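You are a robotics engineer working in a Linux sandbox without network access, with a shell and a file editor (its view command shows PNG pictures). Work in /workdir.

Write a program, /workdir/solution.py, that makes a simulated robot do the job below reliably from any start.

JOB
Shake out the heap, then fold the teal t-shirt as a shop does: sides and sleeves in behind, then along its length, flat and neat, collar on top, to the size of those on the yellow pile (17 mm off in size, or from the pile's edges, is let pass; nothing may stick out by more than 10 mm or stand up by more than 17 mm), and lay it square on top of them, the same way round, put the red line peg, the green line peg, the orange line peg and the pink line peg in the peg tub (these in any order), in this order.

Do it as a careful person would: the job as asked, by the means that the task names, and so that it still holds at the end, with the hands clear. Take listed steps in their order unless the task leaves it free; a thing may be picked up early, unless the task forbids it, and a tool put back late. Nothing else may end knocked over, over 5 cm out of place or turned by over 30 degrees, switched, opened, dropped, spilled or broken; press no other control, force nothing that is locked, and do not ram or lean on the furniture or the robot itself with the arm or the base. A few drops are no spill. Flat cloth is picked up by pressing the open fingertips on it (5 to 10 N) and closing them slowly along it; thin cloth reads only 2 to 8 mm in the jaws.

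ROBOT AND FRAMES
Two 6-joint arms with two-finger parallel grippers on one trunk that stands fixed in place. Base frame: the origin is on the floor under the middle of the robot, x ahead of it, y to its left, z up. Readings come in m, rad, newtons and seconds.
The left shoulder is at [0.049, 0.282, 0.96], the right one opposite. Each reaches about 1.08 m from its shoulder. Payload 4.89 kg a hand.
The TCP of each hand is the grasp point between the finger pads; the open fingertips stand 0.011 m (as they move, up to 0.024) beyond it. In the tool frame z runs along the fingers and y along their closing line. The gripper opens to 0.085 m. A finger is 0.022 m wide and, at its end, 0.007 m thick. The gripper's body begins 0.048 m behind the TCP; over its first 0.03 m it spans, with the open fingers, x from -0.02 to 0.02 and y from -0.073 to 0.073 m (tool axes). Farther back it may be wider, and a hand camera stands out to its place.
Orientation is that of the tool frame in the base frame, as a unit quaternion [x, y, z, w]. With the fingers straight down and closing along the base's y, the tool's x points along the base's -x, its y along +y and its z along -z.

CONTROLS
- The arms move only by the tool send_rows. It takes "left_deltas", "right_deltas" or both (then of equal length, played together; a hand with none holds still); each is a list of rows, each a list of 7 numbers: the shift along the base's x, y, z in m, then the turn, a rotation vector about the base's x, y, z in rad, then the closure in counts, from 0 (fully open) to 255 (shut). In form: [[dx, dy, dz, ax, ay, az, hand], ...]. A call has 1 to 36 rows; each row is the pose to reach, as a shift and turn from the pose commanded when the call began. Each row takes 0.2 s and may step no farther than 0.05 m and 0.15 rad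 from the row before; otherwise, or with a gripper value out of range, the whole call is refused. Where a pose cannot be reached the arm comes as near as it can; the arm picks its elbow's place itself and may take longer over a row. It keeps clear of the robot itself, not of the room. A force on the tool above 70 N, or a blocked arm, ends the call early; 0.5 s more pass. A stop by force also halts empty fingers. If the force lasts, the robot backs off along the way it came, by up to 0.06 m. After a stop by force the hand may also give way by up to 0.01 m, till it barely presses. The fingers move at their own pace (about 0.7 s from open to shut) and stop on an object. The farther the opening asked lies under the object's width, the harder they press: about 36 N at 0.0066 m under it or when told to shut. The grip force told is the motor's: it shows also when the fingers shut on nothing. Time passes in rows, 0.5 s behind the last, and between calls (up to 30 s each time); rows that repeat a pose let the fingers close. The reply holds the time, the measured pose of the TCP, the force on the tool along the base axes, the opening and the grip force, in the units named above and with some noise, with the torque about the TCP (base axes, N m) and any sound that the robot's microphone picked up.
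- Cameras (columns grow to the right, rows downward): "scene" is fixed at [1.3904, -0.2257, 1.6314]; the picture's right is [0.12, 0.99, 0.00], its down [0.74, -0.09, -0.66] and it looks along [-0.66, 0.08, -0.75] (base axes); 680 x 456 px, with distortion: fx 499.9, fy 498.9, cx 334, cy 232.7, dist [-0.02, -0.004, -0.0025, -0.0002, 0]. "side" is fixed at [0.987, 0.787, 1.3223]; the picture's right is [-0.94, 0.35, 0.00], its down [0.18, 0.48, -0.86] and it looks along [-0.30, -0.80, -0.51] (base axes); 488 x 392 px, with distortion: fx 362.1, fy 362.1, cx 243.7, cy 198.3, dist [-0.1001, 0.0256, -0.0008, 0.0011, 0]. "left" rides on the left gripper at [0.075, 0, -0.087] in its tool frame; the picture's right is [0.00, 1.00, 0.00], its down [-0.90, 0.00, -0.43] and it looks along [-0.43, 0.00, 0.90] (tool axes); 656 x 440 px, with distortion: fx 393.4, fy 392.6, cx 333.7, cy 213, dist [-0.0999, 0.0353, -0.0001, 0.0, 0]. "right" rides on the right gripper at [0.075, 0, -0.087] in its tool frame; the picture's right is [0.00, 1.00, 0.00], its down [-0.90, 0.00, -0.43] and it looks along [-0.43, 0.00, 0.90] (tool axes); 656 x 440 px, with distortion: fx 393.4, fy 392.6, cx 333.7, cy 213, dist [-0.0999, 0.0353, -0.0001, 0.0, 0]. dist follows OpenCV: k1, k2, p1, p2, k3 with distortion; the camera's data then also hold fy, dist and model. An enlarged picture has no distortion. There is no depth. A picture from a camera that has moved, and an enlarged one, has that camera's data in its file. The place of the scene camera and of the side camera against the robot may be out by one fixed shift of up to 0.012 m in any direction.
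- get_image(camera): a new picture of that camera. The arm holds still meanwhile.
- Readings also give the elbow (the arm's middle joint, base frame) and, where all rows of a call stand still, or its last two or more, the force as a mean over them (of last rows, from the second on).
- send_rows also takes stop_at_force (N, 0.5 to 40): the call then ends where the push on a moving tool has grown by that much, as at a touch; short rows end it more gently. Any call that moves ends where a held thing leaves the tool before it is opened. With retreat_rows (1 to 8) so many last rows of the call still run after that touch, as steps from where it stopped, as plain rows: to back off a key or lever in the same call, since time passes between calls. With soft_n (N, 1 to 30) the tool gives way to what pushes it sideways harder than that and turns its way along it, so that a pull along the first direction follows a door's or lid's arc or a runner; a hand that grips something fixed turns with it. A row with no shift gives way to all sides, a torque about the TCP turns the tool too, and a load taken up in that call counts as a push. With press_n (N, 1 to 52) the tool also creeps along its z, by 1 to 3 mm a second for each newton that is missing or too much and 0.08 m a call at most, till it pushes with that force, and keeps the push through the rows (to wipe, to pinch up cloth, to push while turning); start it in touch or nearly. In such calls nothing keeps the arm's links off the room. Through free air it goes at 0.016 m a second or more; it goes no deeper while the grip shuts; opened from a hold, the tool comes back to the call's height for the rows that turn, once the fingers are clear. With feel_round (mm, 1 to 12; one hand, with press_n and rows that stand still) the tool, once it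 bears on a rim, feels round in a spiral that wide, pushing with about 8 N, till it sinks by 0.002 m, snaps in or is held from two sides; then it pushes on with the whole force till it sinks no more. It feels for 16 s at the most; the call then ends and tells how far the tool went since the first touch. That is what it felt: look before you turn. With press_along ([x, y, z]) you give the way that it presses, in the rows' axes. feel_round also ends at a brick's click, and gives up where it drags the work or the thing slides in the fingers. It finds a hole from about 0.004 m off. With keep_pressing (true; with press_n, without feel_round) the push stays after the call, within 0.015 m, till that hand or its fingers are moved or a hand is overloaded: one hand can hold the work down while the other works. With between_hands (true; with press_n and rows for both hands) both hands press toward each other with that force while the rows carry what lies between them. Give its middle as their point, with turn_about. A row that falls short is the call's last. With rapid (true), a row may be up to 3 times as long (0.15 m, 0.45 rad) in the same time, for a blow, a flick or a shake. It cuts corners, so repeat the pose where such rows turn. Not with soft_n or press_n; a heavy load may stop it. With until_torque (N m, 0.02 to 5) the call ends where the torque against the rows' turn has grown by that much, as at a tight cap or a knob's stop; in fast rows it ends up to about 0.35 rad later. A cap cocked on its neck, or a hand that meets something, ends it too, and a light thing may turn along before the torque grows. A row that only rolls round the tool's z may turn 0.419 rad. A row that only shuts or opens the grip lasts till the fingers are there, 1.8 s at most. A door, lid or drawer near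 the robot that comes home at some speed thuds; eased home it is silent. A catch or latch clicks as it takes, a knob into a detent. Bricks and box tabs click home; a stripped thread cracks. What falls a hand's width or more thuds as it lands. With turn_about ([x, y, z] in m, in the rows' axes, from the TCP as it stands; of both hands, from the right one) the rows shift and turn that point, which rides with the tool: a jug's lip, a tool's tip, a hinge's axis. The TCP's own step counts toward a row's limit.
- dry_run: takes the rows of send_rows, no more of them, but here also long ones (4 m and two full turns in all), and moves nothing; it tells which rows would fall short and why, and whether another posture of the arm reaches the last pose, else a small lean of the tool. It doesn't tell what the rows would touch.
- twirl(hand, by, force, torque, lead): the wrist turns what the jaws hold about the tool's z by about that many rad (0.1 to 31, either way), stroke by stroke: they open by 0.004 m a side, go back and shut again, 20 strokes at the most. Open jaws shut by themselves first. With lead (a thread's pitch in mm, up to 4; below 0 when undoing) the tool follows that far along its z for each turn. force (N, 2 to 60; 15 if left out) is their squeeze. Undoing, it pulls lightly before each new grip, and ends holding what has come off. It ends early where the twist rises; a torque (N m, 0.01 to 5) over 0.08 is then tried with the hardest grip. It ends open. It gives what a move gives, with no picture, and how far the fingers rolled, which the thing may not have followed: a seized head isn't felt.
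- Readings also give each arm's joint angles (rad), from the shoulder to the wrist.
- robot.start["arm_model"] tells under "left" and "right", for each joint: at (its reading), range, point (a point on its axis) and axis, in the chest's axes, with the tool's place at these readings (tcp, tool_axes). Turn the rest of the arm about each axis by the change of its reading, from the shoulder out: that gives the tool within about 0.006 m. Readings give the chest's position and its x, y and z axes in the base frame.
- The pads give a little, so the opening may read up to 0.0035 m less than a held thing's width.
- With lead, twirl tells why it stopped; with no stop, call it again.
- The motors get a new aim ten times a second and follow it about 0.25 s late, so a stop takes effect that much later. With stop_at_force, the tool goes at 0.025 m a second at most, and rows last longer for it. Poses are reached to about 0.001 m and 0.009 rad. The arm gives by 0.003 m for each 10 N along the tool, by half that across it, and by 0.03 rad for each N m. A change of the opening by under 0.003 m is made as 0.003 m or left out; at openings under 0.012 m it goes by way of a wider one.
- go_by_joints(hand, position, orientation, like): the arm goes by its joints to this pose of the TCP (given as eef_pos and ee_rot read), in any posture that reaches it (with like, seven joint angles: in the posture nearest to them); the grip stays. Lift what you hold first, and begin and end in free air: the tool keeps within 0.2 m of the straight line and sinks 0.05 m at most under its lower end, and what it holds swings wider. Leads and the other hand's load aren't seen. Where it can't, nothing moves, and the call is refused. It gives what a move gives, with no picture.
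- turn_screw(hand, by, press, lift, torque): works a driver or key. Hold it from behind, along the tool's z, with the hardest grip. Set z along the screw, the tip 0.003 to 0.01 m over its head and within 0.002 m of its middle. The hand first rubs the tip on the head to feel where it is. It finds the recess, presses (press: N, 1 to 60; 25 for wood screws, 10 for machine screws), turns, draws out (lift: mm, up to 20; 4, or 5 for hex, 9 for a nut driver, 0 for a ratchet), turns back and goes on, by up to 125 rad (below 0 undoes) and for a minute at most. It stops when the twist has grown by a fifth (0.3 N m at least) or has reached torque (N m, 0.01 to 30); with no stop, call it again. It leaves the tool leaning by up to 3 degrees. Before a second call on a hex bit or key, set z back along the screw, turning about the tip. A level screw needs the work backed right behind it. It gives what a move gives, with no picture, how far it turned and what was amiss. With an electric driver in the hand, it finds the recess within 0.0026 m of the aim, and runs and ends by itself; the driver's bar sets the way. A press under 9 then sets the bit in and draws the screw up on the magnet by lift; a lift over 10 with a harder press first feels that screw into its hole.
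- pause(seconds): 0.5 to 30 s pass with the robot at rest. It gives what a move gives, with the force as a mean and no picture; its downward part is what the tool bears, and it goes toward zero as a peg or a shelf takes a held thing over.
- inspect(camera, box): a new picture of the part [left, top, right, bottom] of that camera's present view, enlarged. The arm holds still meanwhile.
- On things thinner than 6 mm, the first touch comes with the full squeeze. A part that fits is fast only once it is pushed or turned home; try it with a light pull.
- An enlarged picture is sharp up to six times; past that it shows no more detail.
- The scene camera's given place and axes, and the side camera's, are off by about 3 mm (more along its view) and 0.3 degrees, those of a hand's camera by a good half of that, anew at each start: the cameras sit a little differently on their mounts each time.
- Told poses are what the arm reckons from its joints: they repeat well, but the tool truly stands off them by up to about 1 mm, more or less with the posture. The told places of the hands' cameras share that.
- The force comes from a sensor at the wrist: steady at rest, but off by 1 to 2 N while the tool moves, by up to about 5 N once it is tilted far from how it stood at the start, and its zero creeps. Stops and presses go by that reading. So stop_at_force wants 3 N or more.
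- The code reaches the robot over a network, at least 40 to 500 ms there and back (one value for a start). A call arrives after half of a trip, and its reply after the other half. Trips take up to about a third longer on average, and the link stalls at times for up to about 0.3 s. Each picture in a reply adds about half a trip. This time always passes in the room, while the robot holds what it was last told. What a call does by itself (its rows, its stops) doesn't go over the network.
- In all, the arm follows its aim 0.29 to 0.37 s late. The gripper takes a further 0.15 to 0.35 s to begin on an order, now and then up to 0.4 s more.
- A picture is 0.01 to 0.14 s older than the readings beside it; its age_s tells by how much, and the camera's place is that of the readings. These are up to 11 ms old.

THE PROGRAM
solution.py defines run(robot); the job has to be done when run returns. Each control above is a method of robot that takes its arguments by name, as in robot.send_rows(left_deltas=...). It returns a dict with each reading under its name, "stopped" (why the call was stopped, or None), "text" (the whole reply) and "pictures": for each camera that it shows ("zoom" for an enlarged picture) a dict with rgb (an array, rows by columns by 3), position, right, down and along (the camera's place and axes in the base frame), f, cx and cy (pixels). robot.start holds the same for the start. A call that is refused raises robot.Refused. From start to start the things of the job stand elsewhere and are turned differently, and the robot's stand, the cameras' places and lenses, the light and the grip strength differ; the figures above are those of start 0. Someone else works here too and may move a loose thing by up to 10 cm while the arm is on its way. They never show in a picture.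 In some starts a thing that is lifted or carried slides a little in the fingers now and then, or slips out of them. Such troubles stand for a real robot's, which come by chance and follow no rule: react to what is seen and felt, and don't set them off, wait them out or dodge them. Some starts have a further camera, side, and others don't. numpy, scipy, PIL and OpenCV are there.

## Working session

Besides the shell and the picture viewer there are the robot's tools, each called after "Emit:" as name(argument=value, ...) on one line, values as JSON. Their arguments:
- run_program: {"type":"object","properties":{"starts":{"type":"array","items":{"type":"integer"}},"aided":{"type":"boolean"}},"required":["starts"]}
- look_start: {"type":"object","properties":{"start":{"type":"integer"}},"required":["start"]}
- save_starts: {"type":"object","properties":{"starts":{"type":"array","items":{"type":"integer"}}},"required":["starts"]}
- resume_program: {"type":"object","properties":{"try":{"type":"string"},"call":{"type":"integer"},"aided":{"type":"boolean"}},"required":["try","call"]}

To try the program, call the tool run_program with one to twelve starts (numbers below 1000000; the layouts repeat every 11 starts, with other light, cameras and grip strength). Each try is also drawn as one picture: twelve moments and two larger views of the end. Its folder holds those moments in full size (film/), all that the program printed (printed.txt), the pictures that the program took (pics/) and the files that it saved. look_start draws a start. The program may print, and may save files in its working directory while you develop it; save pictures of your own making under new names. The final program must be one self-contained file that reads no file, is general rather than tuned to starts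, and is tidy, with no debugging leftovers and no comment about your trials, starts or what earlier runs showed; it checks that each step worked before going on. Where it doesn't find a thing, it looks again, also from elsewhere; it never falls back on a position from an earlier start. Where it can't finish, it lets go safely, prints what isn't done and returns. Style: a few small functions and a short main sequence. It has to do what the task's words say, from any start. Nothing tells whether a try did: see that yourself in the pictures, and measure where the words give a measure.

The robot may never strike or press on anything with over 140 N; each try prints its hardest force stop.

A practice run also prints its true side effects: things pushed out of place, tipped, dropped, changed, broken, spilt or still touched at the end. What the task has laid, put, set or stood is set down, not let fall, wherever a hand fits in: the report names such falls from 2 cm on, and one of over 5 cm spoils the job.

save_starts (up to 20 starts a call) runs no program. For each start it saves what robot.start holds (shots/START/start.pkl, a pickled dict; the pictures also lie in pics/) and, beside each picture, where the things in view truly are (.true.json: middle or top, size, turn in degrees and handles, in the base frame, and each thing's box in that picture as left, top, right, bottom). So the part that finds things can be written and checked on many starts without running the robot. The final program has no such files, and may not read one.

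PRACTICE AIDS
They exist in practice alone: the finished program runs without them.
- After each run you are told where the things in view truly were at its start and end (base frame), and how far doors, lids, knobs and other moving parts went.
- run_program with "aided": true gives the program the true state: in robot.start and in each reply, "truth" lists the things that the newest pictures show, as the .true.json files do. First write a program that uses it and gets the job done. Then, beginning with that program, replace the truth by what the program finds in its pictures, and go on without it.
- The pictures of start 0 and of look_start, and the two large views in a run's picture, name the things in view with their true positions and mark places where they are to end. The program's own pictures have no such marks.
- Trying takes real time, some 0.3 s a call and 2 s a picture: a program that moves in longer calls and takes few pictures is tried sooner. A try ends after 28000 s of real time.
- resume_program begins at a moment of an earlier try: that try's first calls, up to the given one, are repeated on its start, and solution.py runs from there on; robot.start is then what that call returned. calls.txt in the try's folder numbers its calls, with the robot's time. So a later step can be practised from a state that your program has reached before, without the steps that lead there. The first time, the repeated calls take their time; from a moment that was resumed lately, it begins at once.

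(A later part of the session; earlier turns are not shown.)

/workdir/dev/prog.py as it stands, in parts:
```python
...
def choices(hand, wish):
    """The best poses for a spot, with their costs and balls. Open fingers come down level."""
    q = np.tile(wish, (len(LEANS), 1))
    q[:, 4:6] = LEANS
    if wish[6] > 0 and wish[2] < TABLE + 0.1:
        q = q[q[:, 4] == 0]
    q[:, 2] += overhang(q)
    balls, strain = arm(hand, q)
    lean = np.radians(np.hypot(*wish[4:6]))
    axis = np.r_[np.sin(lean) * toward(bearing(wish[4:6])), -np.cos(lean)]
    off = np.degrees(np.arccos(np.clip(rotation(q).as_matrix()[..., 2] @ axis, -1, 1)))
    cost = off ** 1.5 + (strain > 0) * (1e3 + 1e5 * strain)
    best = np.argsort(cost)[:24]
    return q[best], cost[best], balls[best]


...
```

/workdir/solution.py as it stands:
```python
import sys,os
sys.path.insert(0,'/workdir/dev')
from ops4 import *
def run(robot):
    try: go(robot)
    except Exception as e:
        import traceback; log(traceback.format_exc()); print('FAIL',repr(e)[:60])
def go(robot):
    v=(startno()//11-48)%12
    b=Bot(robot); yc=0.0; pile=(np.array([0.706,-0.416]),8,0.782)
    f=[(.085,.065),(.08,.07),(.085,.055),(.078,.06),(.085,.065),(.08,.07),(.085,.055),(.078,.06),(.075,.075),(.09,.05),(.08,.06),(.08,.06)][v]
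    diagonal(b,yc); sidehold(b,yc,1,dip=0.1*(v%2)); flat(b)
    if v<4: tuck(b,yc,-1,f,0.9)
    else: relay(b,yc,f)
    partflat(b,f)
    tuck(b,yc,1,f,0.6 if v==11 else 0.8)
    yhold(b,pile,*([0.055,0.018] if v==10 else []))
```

```bash
cd /tmp/t; awk '/===== 5/{f=1} /=====T/{f=0} f' log.txt | grep -B1 -A0 '^UNREACH 0' | cut -c1-330;  awk '/===== 6/{f=1} /=====T/{f=0} f' log.txt | grep -B1 -A0 '^UNREACH 0' | cut -c1-330; awk '/===== 0/{f=1} /=====T/{f=0} f' log.txt | grep -B1 -A0 '^UNREACH 0' | cut -c1-420
```

```text
PLAN 10528 {'left': '89/0/-22 89/0/-11', 'right': '90/0/66 90/0/33'}
UNREACH 0.034
--
PLAN 4979 {'left': '-71/0/0 -71/0/0 -71/0/0 -71/0/0 -71/0/0 -75/22/0 -75/22/0 -75/22/0 -75/22/0 -75/33/0 -75/44/0 -75/44/0', 'right': '-71/0/0 -71/0/0 -71/0/0 -71/11/0 -71/33/0 -75/66/-11 -75/66/-11 -75/55/-11 -75/33/0 -75/33/0 -75/44/0 -75/44/0'}
UNREACH 0.009
PLAN 8895 {'left': '90/0/-55 90/0/-22', 'right': '90/0/55 90/0/33'}
UNREACH 0.024
PLAN 9446 {'left': '89/0/-66 89/0/-33', 'right': '90/0/44 90/0/22'}
UNREACH 0.025
--
PLAN 26783 {'left': '-165/0/22 -165/0/11 -165/0/11 -165/11/11 -165/22/11 -165/33/0 -146/22/11 -127/11/22 -108/11/22 -90/11/22 -90/33/33 -90/66/44 -90/66/44 -90/55/44 -90/55/44 -90/44/22 -90/44/22', 'right': '14/0/22 14/0/22 14/0/22 14/0/22 14/0/22 14/0/22 33/0/22 52/0/22 71/0/22 90/0/22 90/0/22 90/0/22 90/-11/22 90/-22/22 90/-33/22 90/-44/22 90/-44/22'}
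UNREACH 0.073
```

```bash
cd /workdir; sed -i 's/wish\[2\] < TABLE + 0.1:/wish[2] < TABLE + 0.075:/' dev/prog.py; cp dev/prog.py solution.py; cd /tmp/t; rm -f log.txt; python3 /workdir/dev/sim.py 0 1 5 6; grep -vE '^(\[t=|PLAN|pic|KNOBS|PEG|TUB)' log.txt | cut -c1-150
```

```text
left out: []
left out: []
left out: []
left out: []
===== 0
ROOM -0.07699999999999918 [ 0.71981767 -0.5316686 ] []
TIP [ 0.872 -0.472]
PILE [ 0.71000004 -0.52100003] 0.0 [0.19       0.22799999] [0.0365 0.    ]
PILE [ 0.71000004 -0.51999998] 0.0 [0.192      0.22799999] [0.0336 0.0213]
=====T 110 1 ['flat', 'half', 'strip', 'packet']
===== 1
ROOM 0.1420000000000008 [ 0.75731833 -0.19139265] ['green', 'pink']
ROOM 0.1420000000000008 [ 0.75731833 -0.19139265] ['pink']
ROOM 0.1420000000000008 [ 0.75731833 -0.19139265] []
TIP [ 0.954 -0.382]
PILE [ 0.74642116 -0.19925405] 2.9207279682159424 [0.19099647 0.23110755] [0.0359 0.    ]
=====T 141 1 ['diag', 'flat', 'half', 'strip', 'packet']
===== 5
ROOM 0.1770000000000006 [ 0.70775953 -0.17027524] ['green', 'pink']
ROOM 0.1770000000000006 [ 0.70775953 -0.17027524] ['pink']
ROOM 0.1770000000000006 [ 0.70775953 -0.17027524] []
TIP [ 0.91  -0.336]
PILE [ 0.69913673 -0.17916787] -5.856025695800781 [0.19104907 0.23135045] [0.0344 0.    ]
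=====T 145 1 ['diag', 'flat', 'half', 'strip', 'packet']
===== 6
ROOM 0.0 [ 0.71552016 -0.42123431] []
TIP [ 0.912 -0.442]
PILE [ 0.70542002 -0.41594005] 8.130102157592773 [0.19091885 0.23079969] [0.0335 0.    ]
=====T 105 1 ['diag', 'flat', 'half', 'strip', 'packet']
```

Emit:
run_program(starts=[671,672,673,674,675,676,677,678,679,680,681], aided=true)

```text
start 671: the program ran to its end; ended at 100 s after 69 calls; force stops 0; side effects: none; picture: runs/012_start671/film.png
truly, at the start (base frame, m): teal t-shirt middle [0.958, -0.439, 0.772], its own corners (two of the hem, then the upper outer ends) [[0.941, -0.516, 0.741], [0.953, -0.444, 0.741], [1.066, -0.417, 0.741], [0.87, -0.471, 0.741]], the middle of its top edge [1.002, -0.364, 0.745], 21% lying open; red line peg middle [0.74, 0.374, 0.748], turned 36.0 degrees; tub top [0.905, 0.25, 0.752], turned -90.0 degrees; green line peg middle [0.788, 0.231, 0.756], turned -141.0 degrees; orange line peg middle [0.669, 0.309, 0.753], turned 90.0 degrees; pink line peg middle [0.728, 0.21, 0.756], turned -15.0 degrees; cream laundry board middle [0.83, 0.25, 0.744], turned -90.0 degrees; peg tub middle [0.905, 0.25, 0.77], turned -90.0 degrees; folded yellow t-shirt middle [0.718, -0.517, 0.771], turned -95.0 degrees; folded yellow t-shirt middle [0.724, -0.523, 0.75], turned -97.0 degrees
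truly, at the end (base frame, m): teal t-shirt middle [0.958, -0.439, 0.772], its own corners (two of the hem, then the upper outer ends) [[0.941, -0.516, 0.741], [0.953, -0.444, 0.741], [1.066, -0.417, 0.741], [0.87, -0.471, 0.741]], the middle of its top edge [1.002, -0.364, 0.745], 21% lying open; red line peg middle [0.908, 0.227, 0.76], turned 93.0 degrees; tub top [0.905, 0.25, 0.752], turned -90.0 degrees; green line peg middle [0.891, 0.247, 0.776], turned 176.0 degrees; orange line peg middle [0.669, 0.309, 0.753], turned 90.0 degrees; pink line peg middle [0.907, 0.271, 0.76], turned -90.0 degrees
left out: ['orange']

start 672: the program ran to its end; ended at 182 s after 108 calls; force stops 0; side effects: none; picture: runs/012_start672/film.png
truly, at the start (base frame, m): teal t-shirt middle [1.018, -0.317, 0.772], its own corners (two of the hem, then the upper outer ends) [[1.038, -0.394, 0.741], [1.016, -0.324, 0.741], [1.105, -0.249, 0.741], [0.954, -0.386, 0.741]], the middle of its top edge [1.024, -0.23, 0.745], 20% lying open; red line peg middle [0.79, 0.49, 0.756], turned -10.0 degrees; tub top [0.905, 0.45, 0.752], turned -90.0 degrees; green line peg middle [0.744, 0.275, 0.748], turned 145.0 degrees; orange line peg middle [0.727, 0.538, 0.754], turned 42.0 degrees; pink line peg middle [0.728, 0.41, 0.756], turned -15.0 degrees; folded yellow t-shirt middle [0.746, -0.199, 0.771], turned -87.0 degrees; folded yellow t-shirt middle [0.752, -0.204, 0.75], turned -89.0 degrees
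truly, at the end (base frame, m): teal t-shirt middle [1.018, -0.317, 0.772], its own corners (two of the hem, then the upper outer ends) [[1.038, -0.394, 0.741], [1.016, -0.324, 0.741], [1.105, -0.249, 0.741], [0.954, -0.386, 0.741]], the middle of its top edge [1.024, -0.23, 0.745], 20% lying open; red line peg middle [0.925, 0.45, 0.776], turned -2.0 degrees; tub top [0.905, 0.45, 0.752], turned -90.0 degrees; green line peg middle [0.907, 0.472, 0.76], turned 94.0 degrees; orange line peg middle [0.889, 0.444, 0.776], turned 177.0 degrees; pink line peg middle [0.91, 0.426, 0.76], turned -87.0 degrees
left out: []

start 673: the program ran to its end; ended at 115 s after 78 calls; force stops 0; side effects: none; picture: runs/012_start673/film.png
truly, at the start (base frame, m): teal t-shirt middle [1.022, -0.39, 0.772], its own corners (two of the hem, then the upper outer ends) [[1.033, -0.468, 0.741], [1.019, -0.397, 0.741], [1.117, -0.333, 0.741], [0.95, -0.45, 0.741]], the middle of its top edge [1.039, -0.304, 0.745], 20% lying open; red line peg middle [0.822, 0.401, 0.756], turned 86.0 degrees; tub top [0.937, 0.379, 0.752], turned -92.0 degrees; green line peg middle [0.758, 0.207, 0.748], turned 7.0 degrees; orange line peg middle [0.647, 0.364, 0.748], turned 156.0 degrees; pink line peg middle [0.759, 0.345, 0.756], turned -17.0 degrees; folded yellow t-shirt middle [0.72, -0.287, 0.771], turned -102.0 degrees; folded yellow t-shirt middle [0.724, -0.293, 0.75], turned -105.0 degrees; cream laundry board middle [0.862, 0.381, 0.744], turned -92.0 degrees
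truly, at the end (base frame, m): teal t-shirt middle [1.022, -0.39, 0.772], its own corners (two of the hem, then the upper outer ends) [[1.033, -0.468, 0.741], [1.019, -0.397, 0.741], [1.117, -0.333, 0.741], [0.95, -0.45, 0.741]], the middle of its top edge [1.039, -0.304, 0.745], 20% lying open; red line peg middle [0.925, 0.376, 0.776], turned 178.0 degrees; tub top [0.937, 0.379, 0.752], turned -92.0 degrees; green line peg middle [0.942, 0.403, 0.76], turned 93.0 degrees; orange line peg middle [0.647, 0.364, 0.748], turned 156.0 degrees; pink line peg middle [0.94, 0.358, 0.76], turned -88.0 degrees
left out: ['orange']

start 674: the program ran to its end; ended at 200 s after 138 calls; force stops 0; side effects: none; picture: runs/012_start674/film.png
truly, at the start (base frame, m): teal t-shirt middle [0.959, -0.361, 0.772], its own corners (two of the hem, then the upper outer ends) [[0.984, -0.437, 0.741], [0.957, -0.369, 0.741], [1.042, -0.289, 0.741], [0.899, -0.434, 0.741]], the middle of its top edge [0.96, -0.275, 0.745], 20% lying open; red line peg middle [0.793, 0.418, 0.756], turned -10.0 degrees; tub top [0.908, 0.378, 0.752], turned -90.0 degrees; green line peg middle [0.798, 0.191, 0.748], turned 156.0 degrees; orange line peg middle [0.734, 0.474, 0.753], turned 23.0 degrees; pink line peg middle [0.722, 0.289, 0.754], turned -2.0 degrees; folded yellow t-shirt middle [0.726, -0.279, 0.771], turned -103.0 degrees; folded yellow t-shirt middle [0.731, -0.286, 0.75], turned -106.0 degrees
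truly, at the end (base frame, m): teal t-shirt middle [0.959, -0.361, 0.772], its own corners (two of the hem, then the upper outer ends) [[0.984, -0.437, 0.741], [0.957, -0.369, 0.741], [1.042, -0.289, 0.741], [0.899, -0.434, 0.741]], the middle of its top edge [0.96, -0.275, 0.745], 20% lying open; red line peg middle [0.929, 0.377, 0.776], turned -5.0 degrees; tub top [0.908, 0.378, 0.752], turned -90.0 degrees; green line peg middle [0.911, 0.401, 0.76], turned 94.0 degrees; orange line peg middle [0.893, 0.382, 0.776], turned -180.0 degrees; pink line peg middle [0.913, 0.355, 0.76], turned 86.0 degrees
Putting a peg in the tub: the orange peg is not where it was seen
Putting a peg in the tub: the orange peg is not where it was seen
Putting a peg in the tub: the orange peg is not where it was seen
Putting a peg in the tub: the orange peg is not where it was seen
Putting a peg in the tub: the orange peg is not where it was seen
left out: []

start 675: the program ran to its end; ended at 121 s after 78 calls; force stops 0; side effects: none; picture: runs/012_start675/film.png
truly, at the start (base frame, m): teal t-shirt middle [0.982, -0.281, 0.772], its own corners (two of the hem, then the upper outer ends) [[1.006, -0.357, 0.741], [0.98, -0.289, 0.741], [1.065, -0.209, 0.741], [0.921, -0.354, 0.741]], the middle of its top edge [0.983, -0.195, 0.745], 20% lying open; red line peg middle [0.779, 0.445, 0.756], turned -127.0 degrees; tub top [0.853, 0.556, 0.75], turned 173.0 degrees; green line peg middle [0.795, 0.302, 0.748], turned 169.0 degrees; orange line peg middle [0.676, 0.499, 0.753], turned 161.0 degrees; pink line peg middle [0.698, 0.407, 0.756], turned 13.0 degrees; folded yellow t-shirt middle [0.7, -0.21, 0.771], turned -86.0 degrees; folded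 yellow t-shirt middle [0.707, -0.215, 0.75], turned -89.0 degrees
truly, at the end (base frame, m): teal t-shirt middle [0.982, -0.281, 0.772], its own corners (two of the hem, then the upper outer ends) [[1.006, -0.357, 0.741], [0.98, -0.289, 0.741], [1.065, -0.209, 0.741], [0.921, -0.354, 0.741]], the middle of its top edge [0.983, -0.195, 0.745], 20% lying open; red line peg middle [0.858, 0.543, 0.775], turned -99.0 degrees; tub top [0.853, 0.556, 0.75], turned 173.0 degrees; green line peg middle [0.836, 0.56, 0.757], turned 177.0 degrees; orange line peg middle [0.676, 0.499, 0.753], turned 161.0 degrees; pink line peg middle [0.879, 0.552, 0.758], turned 175.0 degrees
left out: ['orange']

start 676: the program ran to its end; ended at 176 s after 108 calls; force stops 0; side effects: none; picture: runs/012_start676/film.png
truly, at the start (base frame, m): teal t-shirt middle [0.988, -0.285, 0.772], its own corners (two of the hem, then the upper outer ends) [[0.991, -0.364, 0.741], [0.984, -0.292, 0.741], [1.087, -0.237, 0.741], [0.91, -0.339, 0.741]], the middle of its top edge [1.011, -0.201, 0.745], 21% lying open; red line peg middle [0.743, 0.583, 0.748], turned 4.0 degrees; tub top [0.862, 0.557, 0.75], turned -92.0 degrees; green line peg middle [0.79, 0.41, 0.756], turned 10.0 degrees; orange line peg middle [0.693, 0.575, 0.748], turned -176.0 degrees; pink line peg middle [0.707, 0.431, 0.756], turned -145.0 degrees; folded yellow t-shirt middle [0.699, -0.179, 0.771], turned -96.0 degrees; cream laundry board middle [0.83, 0.45, 0.744], turned -90.0 degrees; folded yellow t-shirt middle [0.704, -0.186, 0.75], turned -99.0 degrees; peg tub middle [0.862, 0.559, 0.768], turned -92.0 degrees
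truly, at the end (base frame, m): teal t-shirt middle [0.988, -0.285, 0.772], its own corners (two of the hem, then the upper outer ends) [[0.991, -0.364, 0.741], [0.984, -0.292, 0.741], [1.087, -0.237, 0.741], [0.91, -0.339, 0.741]], the middle of its top edge [1.011, -0.201, 0.745], 21% lying open; red line peg middle [0.884, 0.561, 0.773], turned 3.0 degrees; tub top [0.862, 0.557, 0.75], turned -91.0 degrees; green line peg middle [0.865, 0.581, 0.756], turned 94.0 degrees; orange line peg middle [0.847, 0.561, 0.773], turned 179.0 degrees; pink line peg middle [0.868, 0.536, 0.759], turned -87.0 degrees
left out: []

start 677: the program ran to its end; ended at 132 s after 78 calls; force stops 0; side effects: none; picture: runs/012_start677/film.png
truly, at the start (base frame, m): teal t-shirt middle [0.965, -0.367, 0.772], its own corners (two of the hem, then the upper outer ends) [[0.995, -0.441, 0.741], [0.964, -0.375, 0.741], [1.043, -0.289, 0.741], [0.91, -0.444, 0.741]], the middle of its top edge [0.96, -0.281, 0.745], 20% lying open; red line peg middle [0.857, 0.489, 0.748], turned 74.0 degrees; tub top [0.905, 0.35, 0.752], turned -90.0 degrees; green line peg middle [0.807, 0.325, 0.756], turned 175.0 degrees; orange line peg middle [0.743, 0.479, 0.748], turned 9.0 degrees; pink line peg middle [0.707, 0.3, 0.756], turned 1.0 degrees; cream laundry board middle [0.83, 0.35, 0.744], turned -90.0 degrees; folded yellow t-shirt middle [0.706, -0.416, 0.771], turned -82.0 degrees; peg tub middle [0.905, 0.35, 0.77], turned -90.0 degrees; folded yellow t-shirt middle [0.713, -0.421, 0.75], turned -85.0 degrees
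truly, at the end (base frame, m): teal t-shirt middle [0.965, -0.367, 0.772], its own corners (two of the hem, then the upper outer ends) [[0.995, -0.441, 0.741], [0.964, -0.375, 0.741], [1.043, -0.289, 0.741], [0.91, -0.444, 0.741]], the middle of its top edge [0.96, -0.281, 0.745], 20% lying open; red line peg middle [0.925, 0.348, 0.776], turned 178.0 degrees; tub top [0.905, 0.35, 0.752], turned -90.0 degrees; green line peg middle [0.891, 0.347, 0.776], turned 175.0 degrees; orange line peg middle [0.921, 0.327, 0.76], turned -90.0 degrees; pink line peg middle [0.905, 0.37, 0.76], turned 92.0 degrees
left out: []

start 678: the program ran to its end; ended at 121 s after 76 calls; force stops 0; side effects: none; picture: runs/012_start678/film.png
truly, at the start (base frame, m): teal t-shirt middle [1.012, -0.407, 0.772], its own corners (two of the hem, then the upper outer ends) [[1.028, -0.485, 0.741], [1.01, -0.415, 0.741], [1.103, -0.344, 0.741], [0.944, -0.473, 0.741]], the middle of its top edge [1.023, -0.321, 0.745], 21% lying open; red line peg middle [0.814, 0.381, 0.756], turned -156.0 degrees; tub top [0.93, 0.379, 0.752], turned -91.0 degrees; green line peg middle [0.763, 0.222, 0.748], turned -127.0 degrees; orange line peg middle [0.643, 0.384, 0.748], turned -91.0 degrees; pink line peg middle [0.753, 0.342, 0.756], turned -16.0 degrees; cream laundry board middle [0.855, 0.38, 0.744], turned -91.0 degrees; peg tub middle [0.93, 0.379, 0.77], turned -91.0 degrees; folded yellow t-shirt middle [0.72, -0.38, 0.771], turned -84.0 degrees
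truly, at the end (base frame, m): teal t-shirt middle [1.012, -0.407, 0.772], its own corners (two of the hem, then the upper outer ends) [[1.028, -0.485, 0.741], [1.01, -0.415, 0.741], [1.103, -0.344, 0.741], [0.944, -0.473, 0.741]], the middle of its top edge [1.023, -0.321, 0.745], 21% lying open; red line peg middle [0.917, 0.382, 0.776], turned 0.0 degrees; tub top [0.93, 0.379, 0.752], turned -91.0 degrees; green line peg middle [0.934, 0.4, 0.76], turned -93.0 degrees; orange line peg middle [0.643, 0.384, 0.748], turned -91.0 degrees; pink line peg middle [0.932, 0.356, 0.76], turned -93.0 degrees
left out: ['orange']

start 679: the program ran to its end; ended at 118 s after 78 calls; force stops 0; side effects: none; picture: runs/012_start679/film.png
truly, at the start (base frame, m): teal t-shirt middle [0.993, -0.476, 0.772], its own corners (two of the hem, then the upper outer ends) [[0.992, -0.556, 0.741], [0.989, -0.483, 0.741], [1.095, -0.434, 0.741], [0.912, -0.526, 0.741]], the middle of its top edge [1.021, -0.394, 0.745], 20% lying open; red line peg middle [0.746, 0.395, 0.753], turned 61.0 degrees; tub top [0.905, 0.3, 0.752], turned -90.0 degrees; green line peg middle [0.765, 0.127, 0.748], turned -71.0 degrees; orange line peg middle [0.652, 0.326, 0.748], turned -8.0 degrees; pink line peg middle [0.717, 0.278, 0.756], turned -116.0 degrees; folded yellow t-shirt middle [0.702, -0.345, 0.771], turned -86.0 degrees; folded yellow t-shirt middle [0.709, -0.35, 0.75], turned -88.0 degrees; cream laundry board middle [0.83, 0.3, 0.744], turned -90.0 degrees; peg tub middle [0.905, 0.3, 0.77], turned -90.0 degrees
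truly, at the end (base frame, m): teal t-shirt middle [0.993, -0.476, 0.772], its own corners (two of the hem, then the upper outer ends) [[0.992, -0.556, 0.741], [0.989, -0.483, 0.741], [1.095, -0.434, 0.741], [0.912, -0.526, 0.741]], the middle of its top edge [1.021, -0.394, 0.745], 20% lying open; red line peg middle [0.892, 0.304, 0.776], turned -2.0 degrees; tub top [0.905, 0.3, 0.752], turned -90.0 degrees; green line peg middle [0.912, 0.324, 0.76], turned -90.0 degrees; orange line peg middle [0.652, 0.326, 0.748], turned -8.0 degrees; pink line peg middle [0.909, 0.277, 0.76], turned -86.0 degrees
left out: ['orange']

start 680: the program ran to its end; ended at 151 s after 92 calls; force stops 0; side effects: none; picture: runs/012_start680/film.png
truly, at the start (base frame, m): teal t-shirt middle [0.951, -0.343, 0.772], its own corners (two of the hem, then the upper outer ends) [[0.97, -0.42, 0.741], [0.949, -0.35, 0.741], [1.04, -0.277, 0.741], [0.885, -0.41, 0.741]], the middle of its top edge [0.959, -0.256, 0.745], 21% lying open; red line peg middle [0.829, 0.361, 0.756], turned 171.0 degrees; tub top [0.93, 0.37, 0.752], turned -85.0 degrees; green line peg middle [0.773, 0.189, 0.748], turned -137.0 degrees; orange line peg middle [0.794, 0.439, 0.756], turned 175.0 degrees; pink line peg middle [0.717, 0.322, 0.756], turned -51.0 degrees; cream laundry board middle [0.855, 0.363, 0.744], turned -85.0 degrees; folded yellow t-shirt middle [0.717, -0.303, 0.771], turned -65.0 degrees; peg tub middle [0.93, 0.37, 0.77], turned -85.0 degrees; folded yellow t-shirt middle [0.725, -0.306, 0.75], turned -68.0 degrees
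truly, at the end (base frame, m): teal t-shirt middle [0.951, -0.343, 0.772], its own corners (two of the hem, then the upper outer ends) [[0.97, -0.42, 0.741], [0.949, -0.35, 0.741], [1.04, -0.277, 0.741], [0.885, -0.41, 0.741]], the middle of its top edge [0.959, -0.256, 0.745], 21% lying open; red line peg middle [0.948, 0.377, 0.776], turned 1.0 degrees; tub top [0.93, 0.37, 0.752], turned -85.0 degrees; green line peg middle [0.933, 0.393, 0.76], turned -86.0 degrees; orange line peg middle [0.913, 0.378, 0.776], turned 2.0 degrees; pink line peg middle [0.937, 0.348, 0.76], turned -87.0 degrees
left out: []

start 681: the program ran to its end; ended at 146 s after 92 calls; force stops 0; side effects: none; picture: runs/012_start681/film.png
truly, at the start (base frame, m): teal t-shirt middle [0.968, -0.463, 0.772], its own corners (two of the hem, then the upper outer ends) [[0.984, -0.541, 0.741], [0.966, -0.471, 0.741], [1.059, -0.4, 0.741], [0.9, -0.529, 0.741]], the middle of its top edge [0.979, -0.377, 0.745], 21% lying open; red line peg middle [0.79, 0.29, 0.756], turned -10.0 degrees; tub top [0.905, 0.25, 0.752], turned -90.0 degrees; green line peg middle [0.804, 0.104, 0.748], turned 61.0 degrees; orange line peg middle [0.705, 0.343, 0.753], turned 54.0 degrees; pink line peg middle [0.687, 0.195, 0.756], turned -58.0 degrees; folded yellow t-shirt middle [0.691, -0.411, 0.771], turned -89.0 degrees; folded yellow t-shirt middle [0.697, -0.417, 0.75], turned -91.0 degrees; cream laundry board middle [0.83, 0.25, 0.744], turned -90.0 degrees
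truly, at the end (base frame, m): teal t-shirt middle [0.968, -0.463, 0.772], its own corners (two of the hem, then the upper outer ends) [[0.984, -0.541, 0.741], [0.966, -0.471, 0.741], [1.059, -0.4, 0.741], [0.9, -0.529, 0.741]], the middle of its top edge [0.979, -0.377, 0.745], 21% lying open; red line peg middle [0.927, 0.249, 0.776], turned 178.0 degrees; tub top [0.905, 0.25, 0.752], turned -90.0 degrees; green line peg middle [0.908, 0.273, 0.76], turned 91.0 degrees; orange line peg middle [0.89, 0.253, 0.776], turned 0.0 degrees; pink line peg middle [0.909, 0.227, 0.76], turned -92.0 degrees
left out: []
```

```bash
cd /workdir; for d in runs/012*; do echo "== ${d##*start}"; grep -E '^(ROOM|TIP|PILE|UNREACH|CLOSE|Trace)' $d/log.txt | cut -c1-120; done; grep -E '^\[t=|PEG|TUB' runs/012_start681/log.txt | sed -E 's/ R \[.*stop=/ /' | cut -c1-190| sed -n '3,32p'; awk '/^PILE/{n++} n==1' runs/012_start671/log.txt | grep '^\[t' | sed -E 's/ L \[.* R \[/ R [/' | cut -c1-200
```

```text
== 671
ROOM -0.08299999999999919 [ 0.72160653 -0.52711661] []
TIP [ 0.85  -0.484]
PILE [ 0.71894789 -0.51699454] -6.0090179443359375 [0.18288432 0.21920994] [0.0527 0.0172]
PILE [ 0.72456002 -0.47907999] -8.130111694335938 [0.18413062 0.21807174] [0.0808 0.0167]
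== 672
ROOM 0.1380000000000008 [ 0.74955991 -0.19563053] ['green', 'pink']
ROOM 0.1370000000000008 [ 0.7494803  -0.19545252] ['pink']
ROOM 0.1380000000000008 [ 0.74949529 -0.19548787] []
TIP [ 0.934 -0.402]
PILE [ 0.74095792 -0.19851246] 2.4366533756256104 [0.18051748 0.21469931] [0.0516 0.0186]
== 673
ROOM 0.057000000000000495 [ 0.72260962 -0.28399116] ['green']
ROOM 0.057000000000000495 [ 0.72249947 -0.28397695] []
TIP [ 0.93  -0.466]
PILE [ 0.71808767 -0.28424096] -13.706947326660156 [0.18392538 0.22036919] [0.0475 0.0156]
== 674
ROOM 0.06100000000000072 [ 0.73033821 -0.2784718 ] ['green', 'pink']
ROOM 0.06100000000000072 [ 0.7303537  -0.27845839] ['pink']
ROOM 0.06100000000000072 [ 0.73040948 -0.27845493] []
TIP [ 0.884 -0.454]
PILE [ 0.72214943 -0.27798766] -13.706993103027344 [0.18340409 0.21553534] [0.0476 0.0156]
== 675
ROOM 0.13300000000000056 [ 0.70369419 -0.20600418] ['green']
ROOM 0.13300000000000056 [ 0.70384358 -0.20582232] []
TIP [ 0.908 -0.374]
PILE [ 0.69870901 -0.20824611] 2.66300630569458 [0.182965   0.21864738] [0.0548 0.0199]
== 676
ROOM 0.1630000000000006 [ 0.70695132 -0.17223579] ['green', 'pink']
ROOM 0.1630000000000006 [ 0.70671692 -0.17214412] ['pink']
ROOM 0.1630000000000006 [ 0.70682054 -0.17229704] []
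TIP [ 0.894 -0.352]
PILE [ 0.69889826 -0.17717694] -5.946861267089844 [0.18350708 0.21728268] [0.0534 0.0194]
== 677
ROOM 0.0 [ 0.70878771 -0.4210209 ] []
TIP [ 0.896 -0.466]
PILE [ 0.70468301 -0.41414645] 6.340306282043457 [0.18464139 0.22086313] [0.0564 0.0199]
== 678
ROOM 0.0 [ 0.72471494 -0.38425417] ['green']
ROOM 0.0 [ 0.72458189 -0.38424054] []
TIP [ 0.926 -0.492]
PILE [ 0.71903145 -0.37933037] 5.440342903137207 [0.18658428 0.22270656] [0.0491 0.0153]
== 679
ROOM -0.01799999999999935 [ 0.70847977 -0.34690494] ['green']
ROOM -0.01899999999999935 [ 0.70842949 -0.3468861 ] []
TIP [ 0.894 -0.54 ]
PILE [ 0.7038722  -0.34318766] 2.6025655269622803 [0.18163066 0.21668535] [0.0487 0.0151]
== 680
ROOM 0.05100000000000071 [ 0.71914294 -0.30491901] ['green']
ROOM 0.05100000000000071 [ 0.71917369 -0.30508176] []
TIP [ 0.866 -0.426]
PILE [ 0.71357572 -0.30326194] 23.55229377746582 [0.18286909 0.21812664] [0.0479 0.0147]
== 681
ROOM -0.08399999999999941 [ 0.69624518 -0.4151512 ] ['green']
ROOM -0.08399999999999941 [ 0.69629363 -0.41528112] []
TIP [ 0.884 -0.546]
PILE [ 0.69299996 -0.40899998] 0.0 [0.18200001 0.21799999] [0.0557 0.0188]
PEG green [0.80459994 0.10319992] -26.5653076171875 [0.02057183 0.05724335]
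[t=8.3 dt=1.8 real=2.6] L [0.805 0.103 0.774] [-27.  -0.  -0.] w=0.0403 F=[-0.2, 0.0, 0.7] None
[t=10.9 dt=2.6 real=2.0] L [0.805 0.103 0.738] [-27.  -0.  -0.] w=0.0403 F=[-0.1, -0.3, 1.2] stopped in row 4 (left hand): the force on the tool changed by as much as was asked; the c
[t=12.0 dt=1.1 real=1.0] L [0.805 0.103 0.742] [-27.  -0.  -0.] w=0.0403 F=[-0.1, 0.1, 0.4] None
[t=13.8 dt=1.8 real=2.7] L [0.805 0.103 0.743] [-27.  -0.  -0.] w=0.0175 F=[-0.1, 0.0, 0.3] None
[t=15.0 dt=1.2 real=1.8] L [0.805 0.103 0.832] [-27.  -0.  -0.] w=0.0175 F=[-0.2, 0.1, -0.1] None
[t=17.3 dt=2.3 real=3.3] L [0.599 0.273 0.805] [0. 0. 0.] w=0.0175 F=[-0.7, 0.4, 0.1] None
[t=20.9 dt=3.6 real=7.3] L [0.6   0.272 0.743] [ 0.  0. -0.] w=0.0175 F=[-0.2, -0.2, 1.9] stopped in row 7 (left hand): the force on the tool changed by as much as was asked; the c
[t=22.6 dt=1.7 real=1.9] L [0.6   0.272 0.744] [ 0.  0. -0.] w=0.0284 F=[-0.5, 0.1, 0.1] None
[t=23.8 dt=1.2 real=1.3] L [0.599 0.272 0.833] [0. 0. 0.] w=0.0284 F=[-0.1, 0.3, -0.3] None
[t=26.7 dt=2.9 real=2.2] L [0.63  0.33  1.196] [0. 0. 0.] w=0.0851 F=[-0.1, 0.2, -0.1] None
[t=29.9 dt=3.2 real=4.3] L [0.63  0.041 1.196] [ 0.  0. -0.] w=0.0851 F=[-0.4, 0.3, 0.0] None
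[t=33.6 dt=3.7 real=6.5] L [0.551 0.3   1.15 ] [ 0. -0.  0.] w=0.0851 F=[-0.2, 0.4, 0.3] None
[t=35.6 dt=2.0 real=3.0] L [0.55 0.3  1.15] [ 0. -0.  0.] w=0.0851 F=[0.0, 0.2, -0.1] None
[t=39.0 dt=3.4 real=5.4] L [0.63  0.33  1.196] [-0. -0.  0.] w=0.0851 F=[-0.7, -0.1, 0.0] None
[t=42.1 dt=3.1 real=4.5] L [0.601 0.268 0.855] [-0. -0. -0.] w=0.0604 F=[-0.5, 0.4, 0.2] None
PEG green [0.59899998 0.26999998] 0.0 [0.02000001 0.05800003]
[t=43.8 dt=1.7 real=3.0] L [0.599 0.271 0.774] [-0. -0. -0.] w=0.0403 F=[-0.1, 0.0, 0.6] None
[t=46.4 dt=2.6 real=2.1] L [0.6   0.271 0.738] [-0. -0. -0.] w=0.0403 F=[-0.4, 0.0, 1.3] stopped in row 4 (left hand): the force on the tool changed by as much as was asked; the c
[t=47.5 dt=1.1 real=0.9] L [0.6   0.271 0.742] [-0. -0.  0.] w=0.0403 F=[-0.2, 0.2, 0.0] None
[t=49.1 dt=1.6 real=2.1] L [0.6   0.271 0.742] [ 0. -0. -0.] w=0.0175 F=[-0.3, 0.0, -0.3] None
[t=50.3 dt=1.2 real=1.6] L [0.6   0.271 0.831] [ 0. -0. -0.] w=0.0175 F=[-0.3, -0.1, -0.2] None
[t=52.8 dt=2.5 real=3.4] L [0.866 0.241 1.034] [-0.  0. -0.] w=0.0175 F=[-0.3, -0.1, -0.2] None
TUB [0.90900004 0.24900001] -90.0 [0.11799997 0.13400002]
[t=55.5 dt=2.7 real=5.1] L [0.909 0.272 0.804] [-0.  0.  0.] w=0.0175 F=[-0.2, 0.0, -0.2] None
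[t=58.7 dt=3.2 real=4.2] L [0.909 0.272 0.754] [-0.  0.  0.] w=0.0175 F=[-0.1, -0.2, 1.2] stopped in row 7 (left hand): the force on the tool changed by as much as was asked; the c
[t=60.4 dt=1.7 real=2.4] L [0.909 0.272 0.756] [-0.  0.  0.] w=0.0284 F=[-0.4, 0.0, 0.4] None
[t=61.6 dt=1.2 real=1.4] L [0.909 0.272 0.844] [-0.  0.  0.] w=0.0284 F=[-0.1, 0.0, -0.7] None
[t=64.8 dt=3.2 real=4.0] L [0.63  0.33  1.197] [-0.  0.  0.] w=0.0851 F=[0.1, 0.1, -0.5] None
[t=68.1 dt=3.3 real=5.1] L [0.688 0.19  0.855] [27.  0. -0.] w=0.0601 F=[-0.4, 0.1, 0.0] None
[t=14.8 dt=3.0 real=4.8] R [ 0.706 -0.64   0.748] [-6.  0.  0.] w=0.0000 F=[-0.4, 0.0, 0.8] stop=None
[t=17.9 dt=3.1 real=10.2] R [ 0.713 -0.587  0.748] [-6.  0.  0.] w=0.0000 F=[-0.6, -0.9, 0.5] stop=None
[t=19.3 dt=1.4 real=1.6] R [ 0.711 -0.596  0.847] [-6.  0.  0.] w=0.0000 F=[-0.1, 0.2, -0.2] stop=None
[t=21.2 dt=1.9 real=2.4] R [ 0.765 -0.518  1.036] [  0.  -0. -22.] w=0.0000 F=[0.6, -1.4, 1.2] stop=None
```

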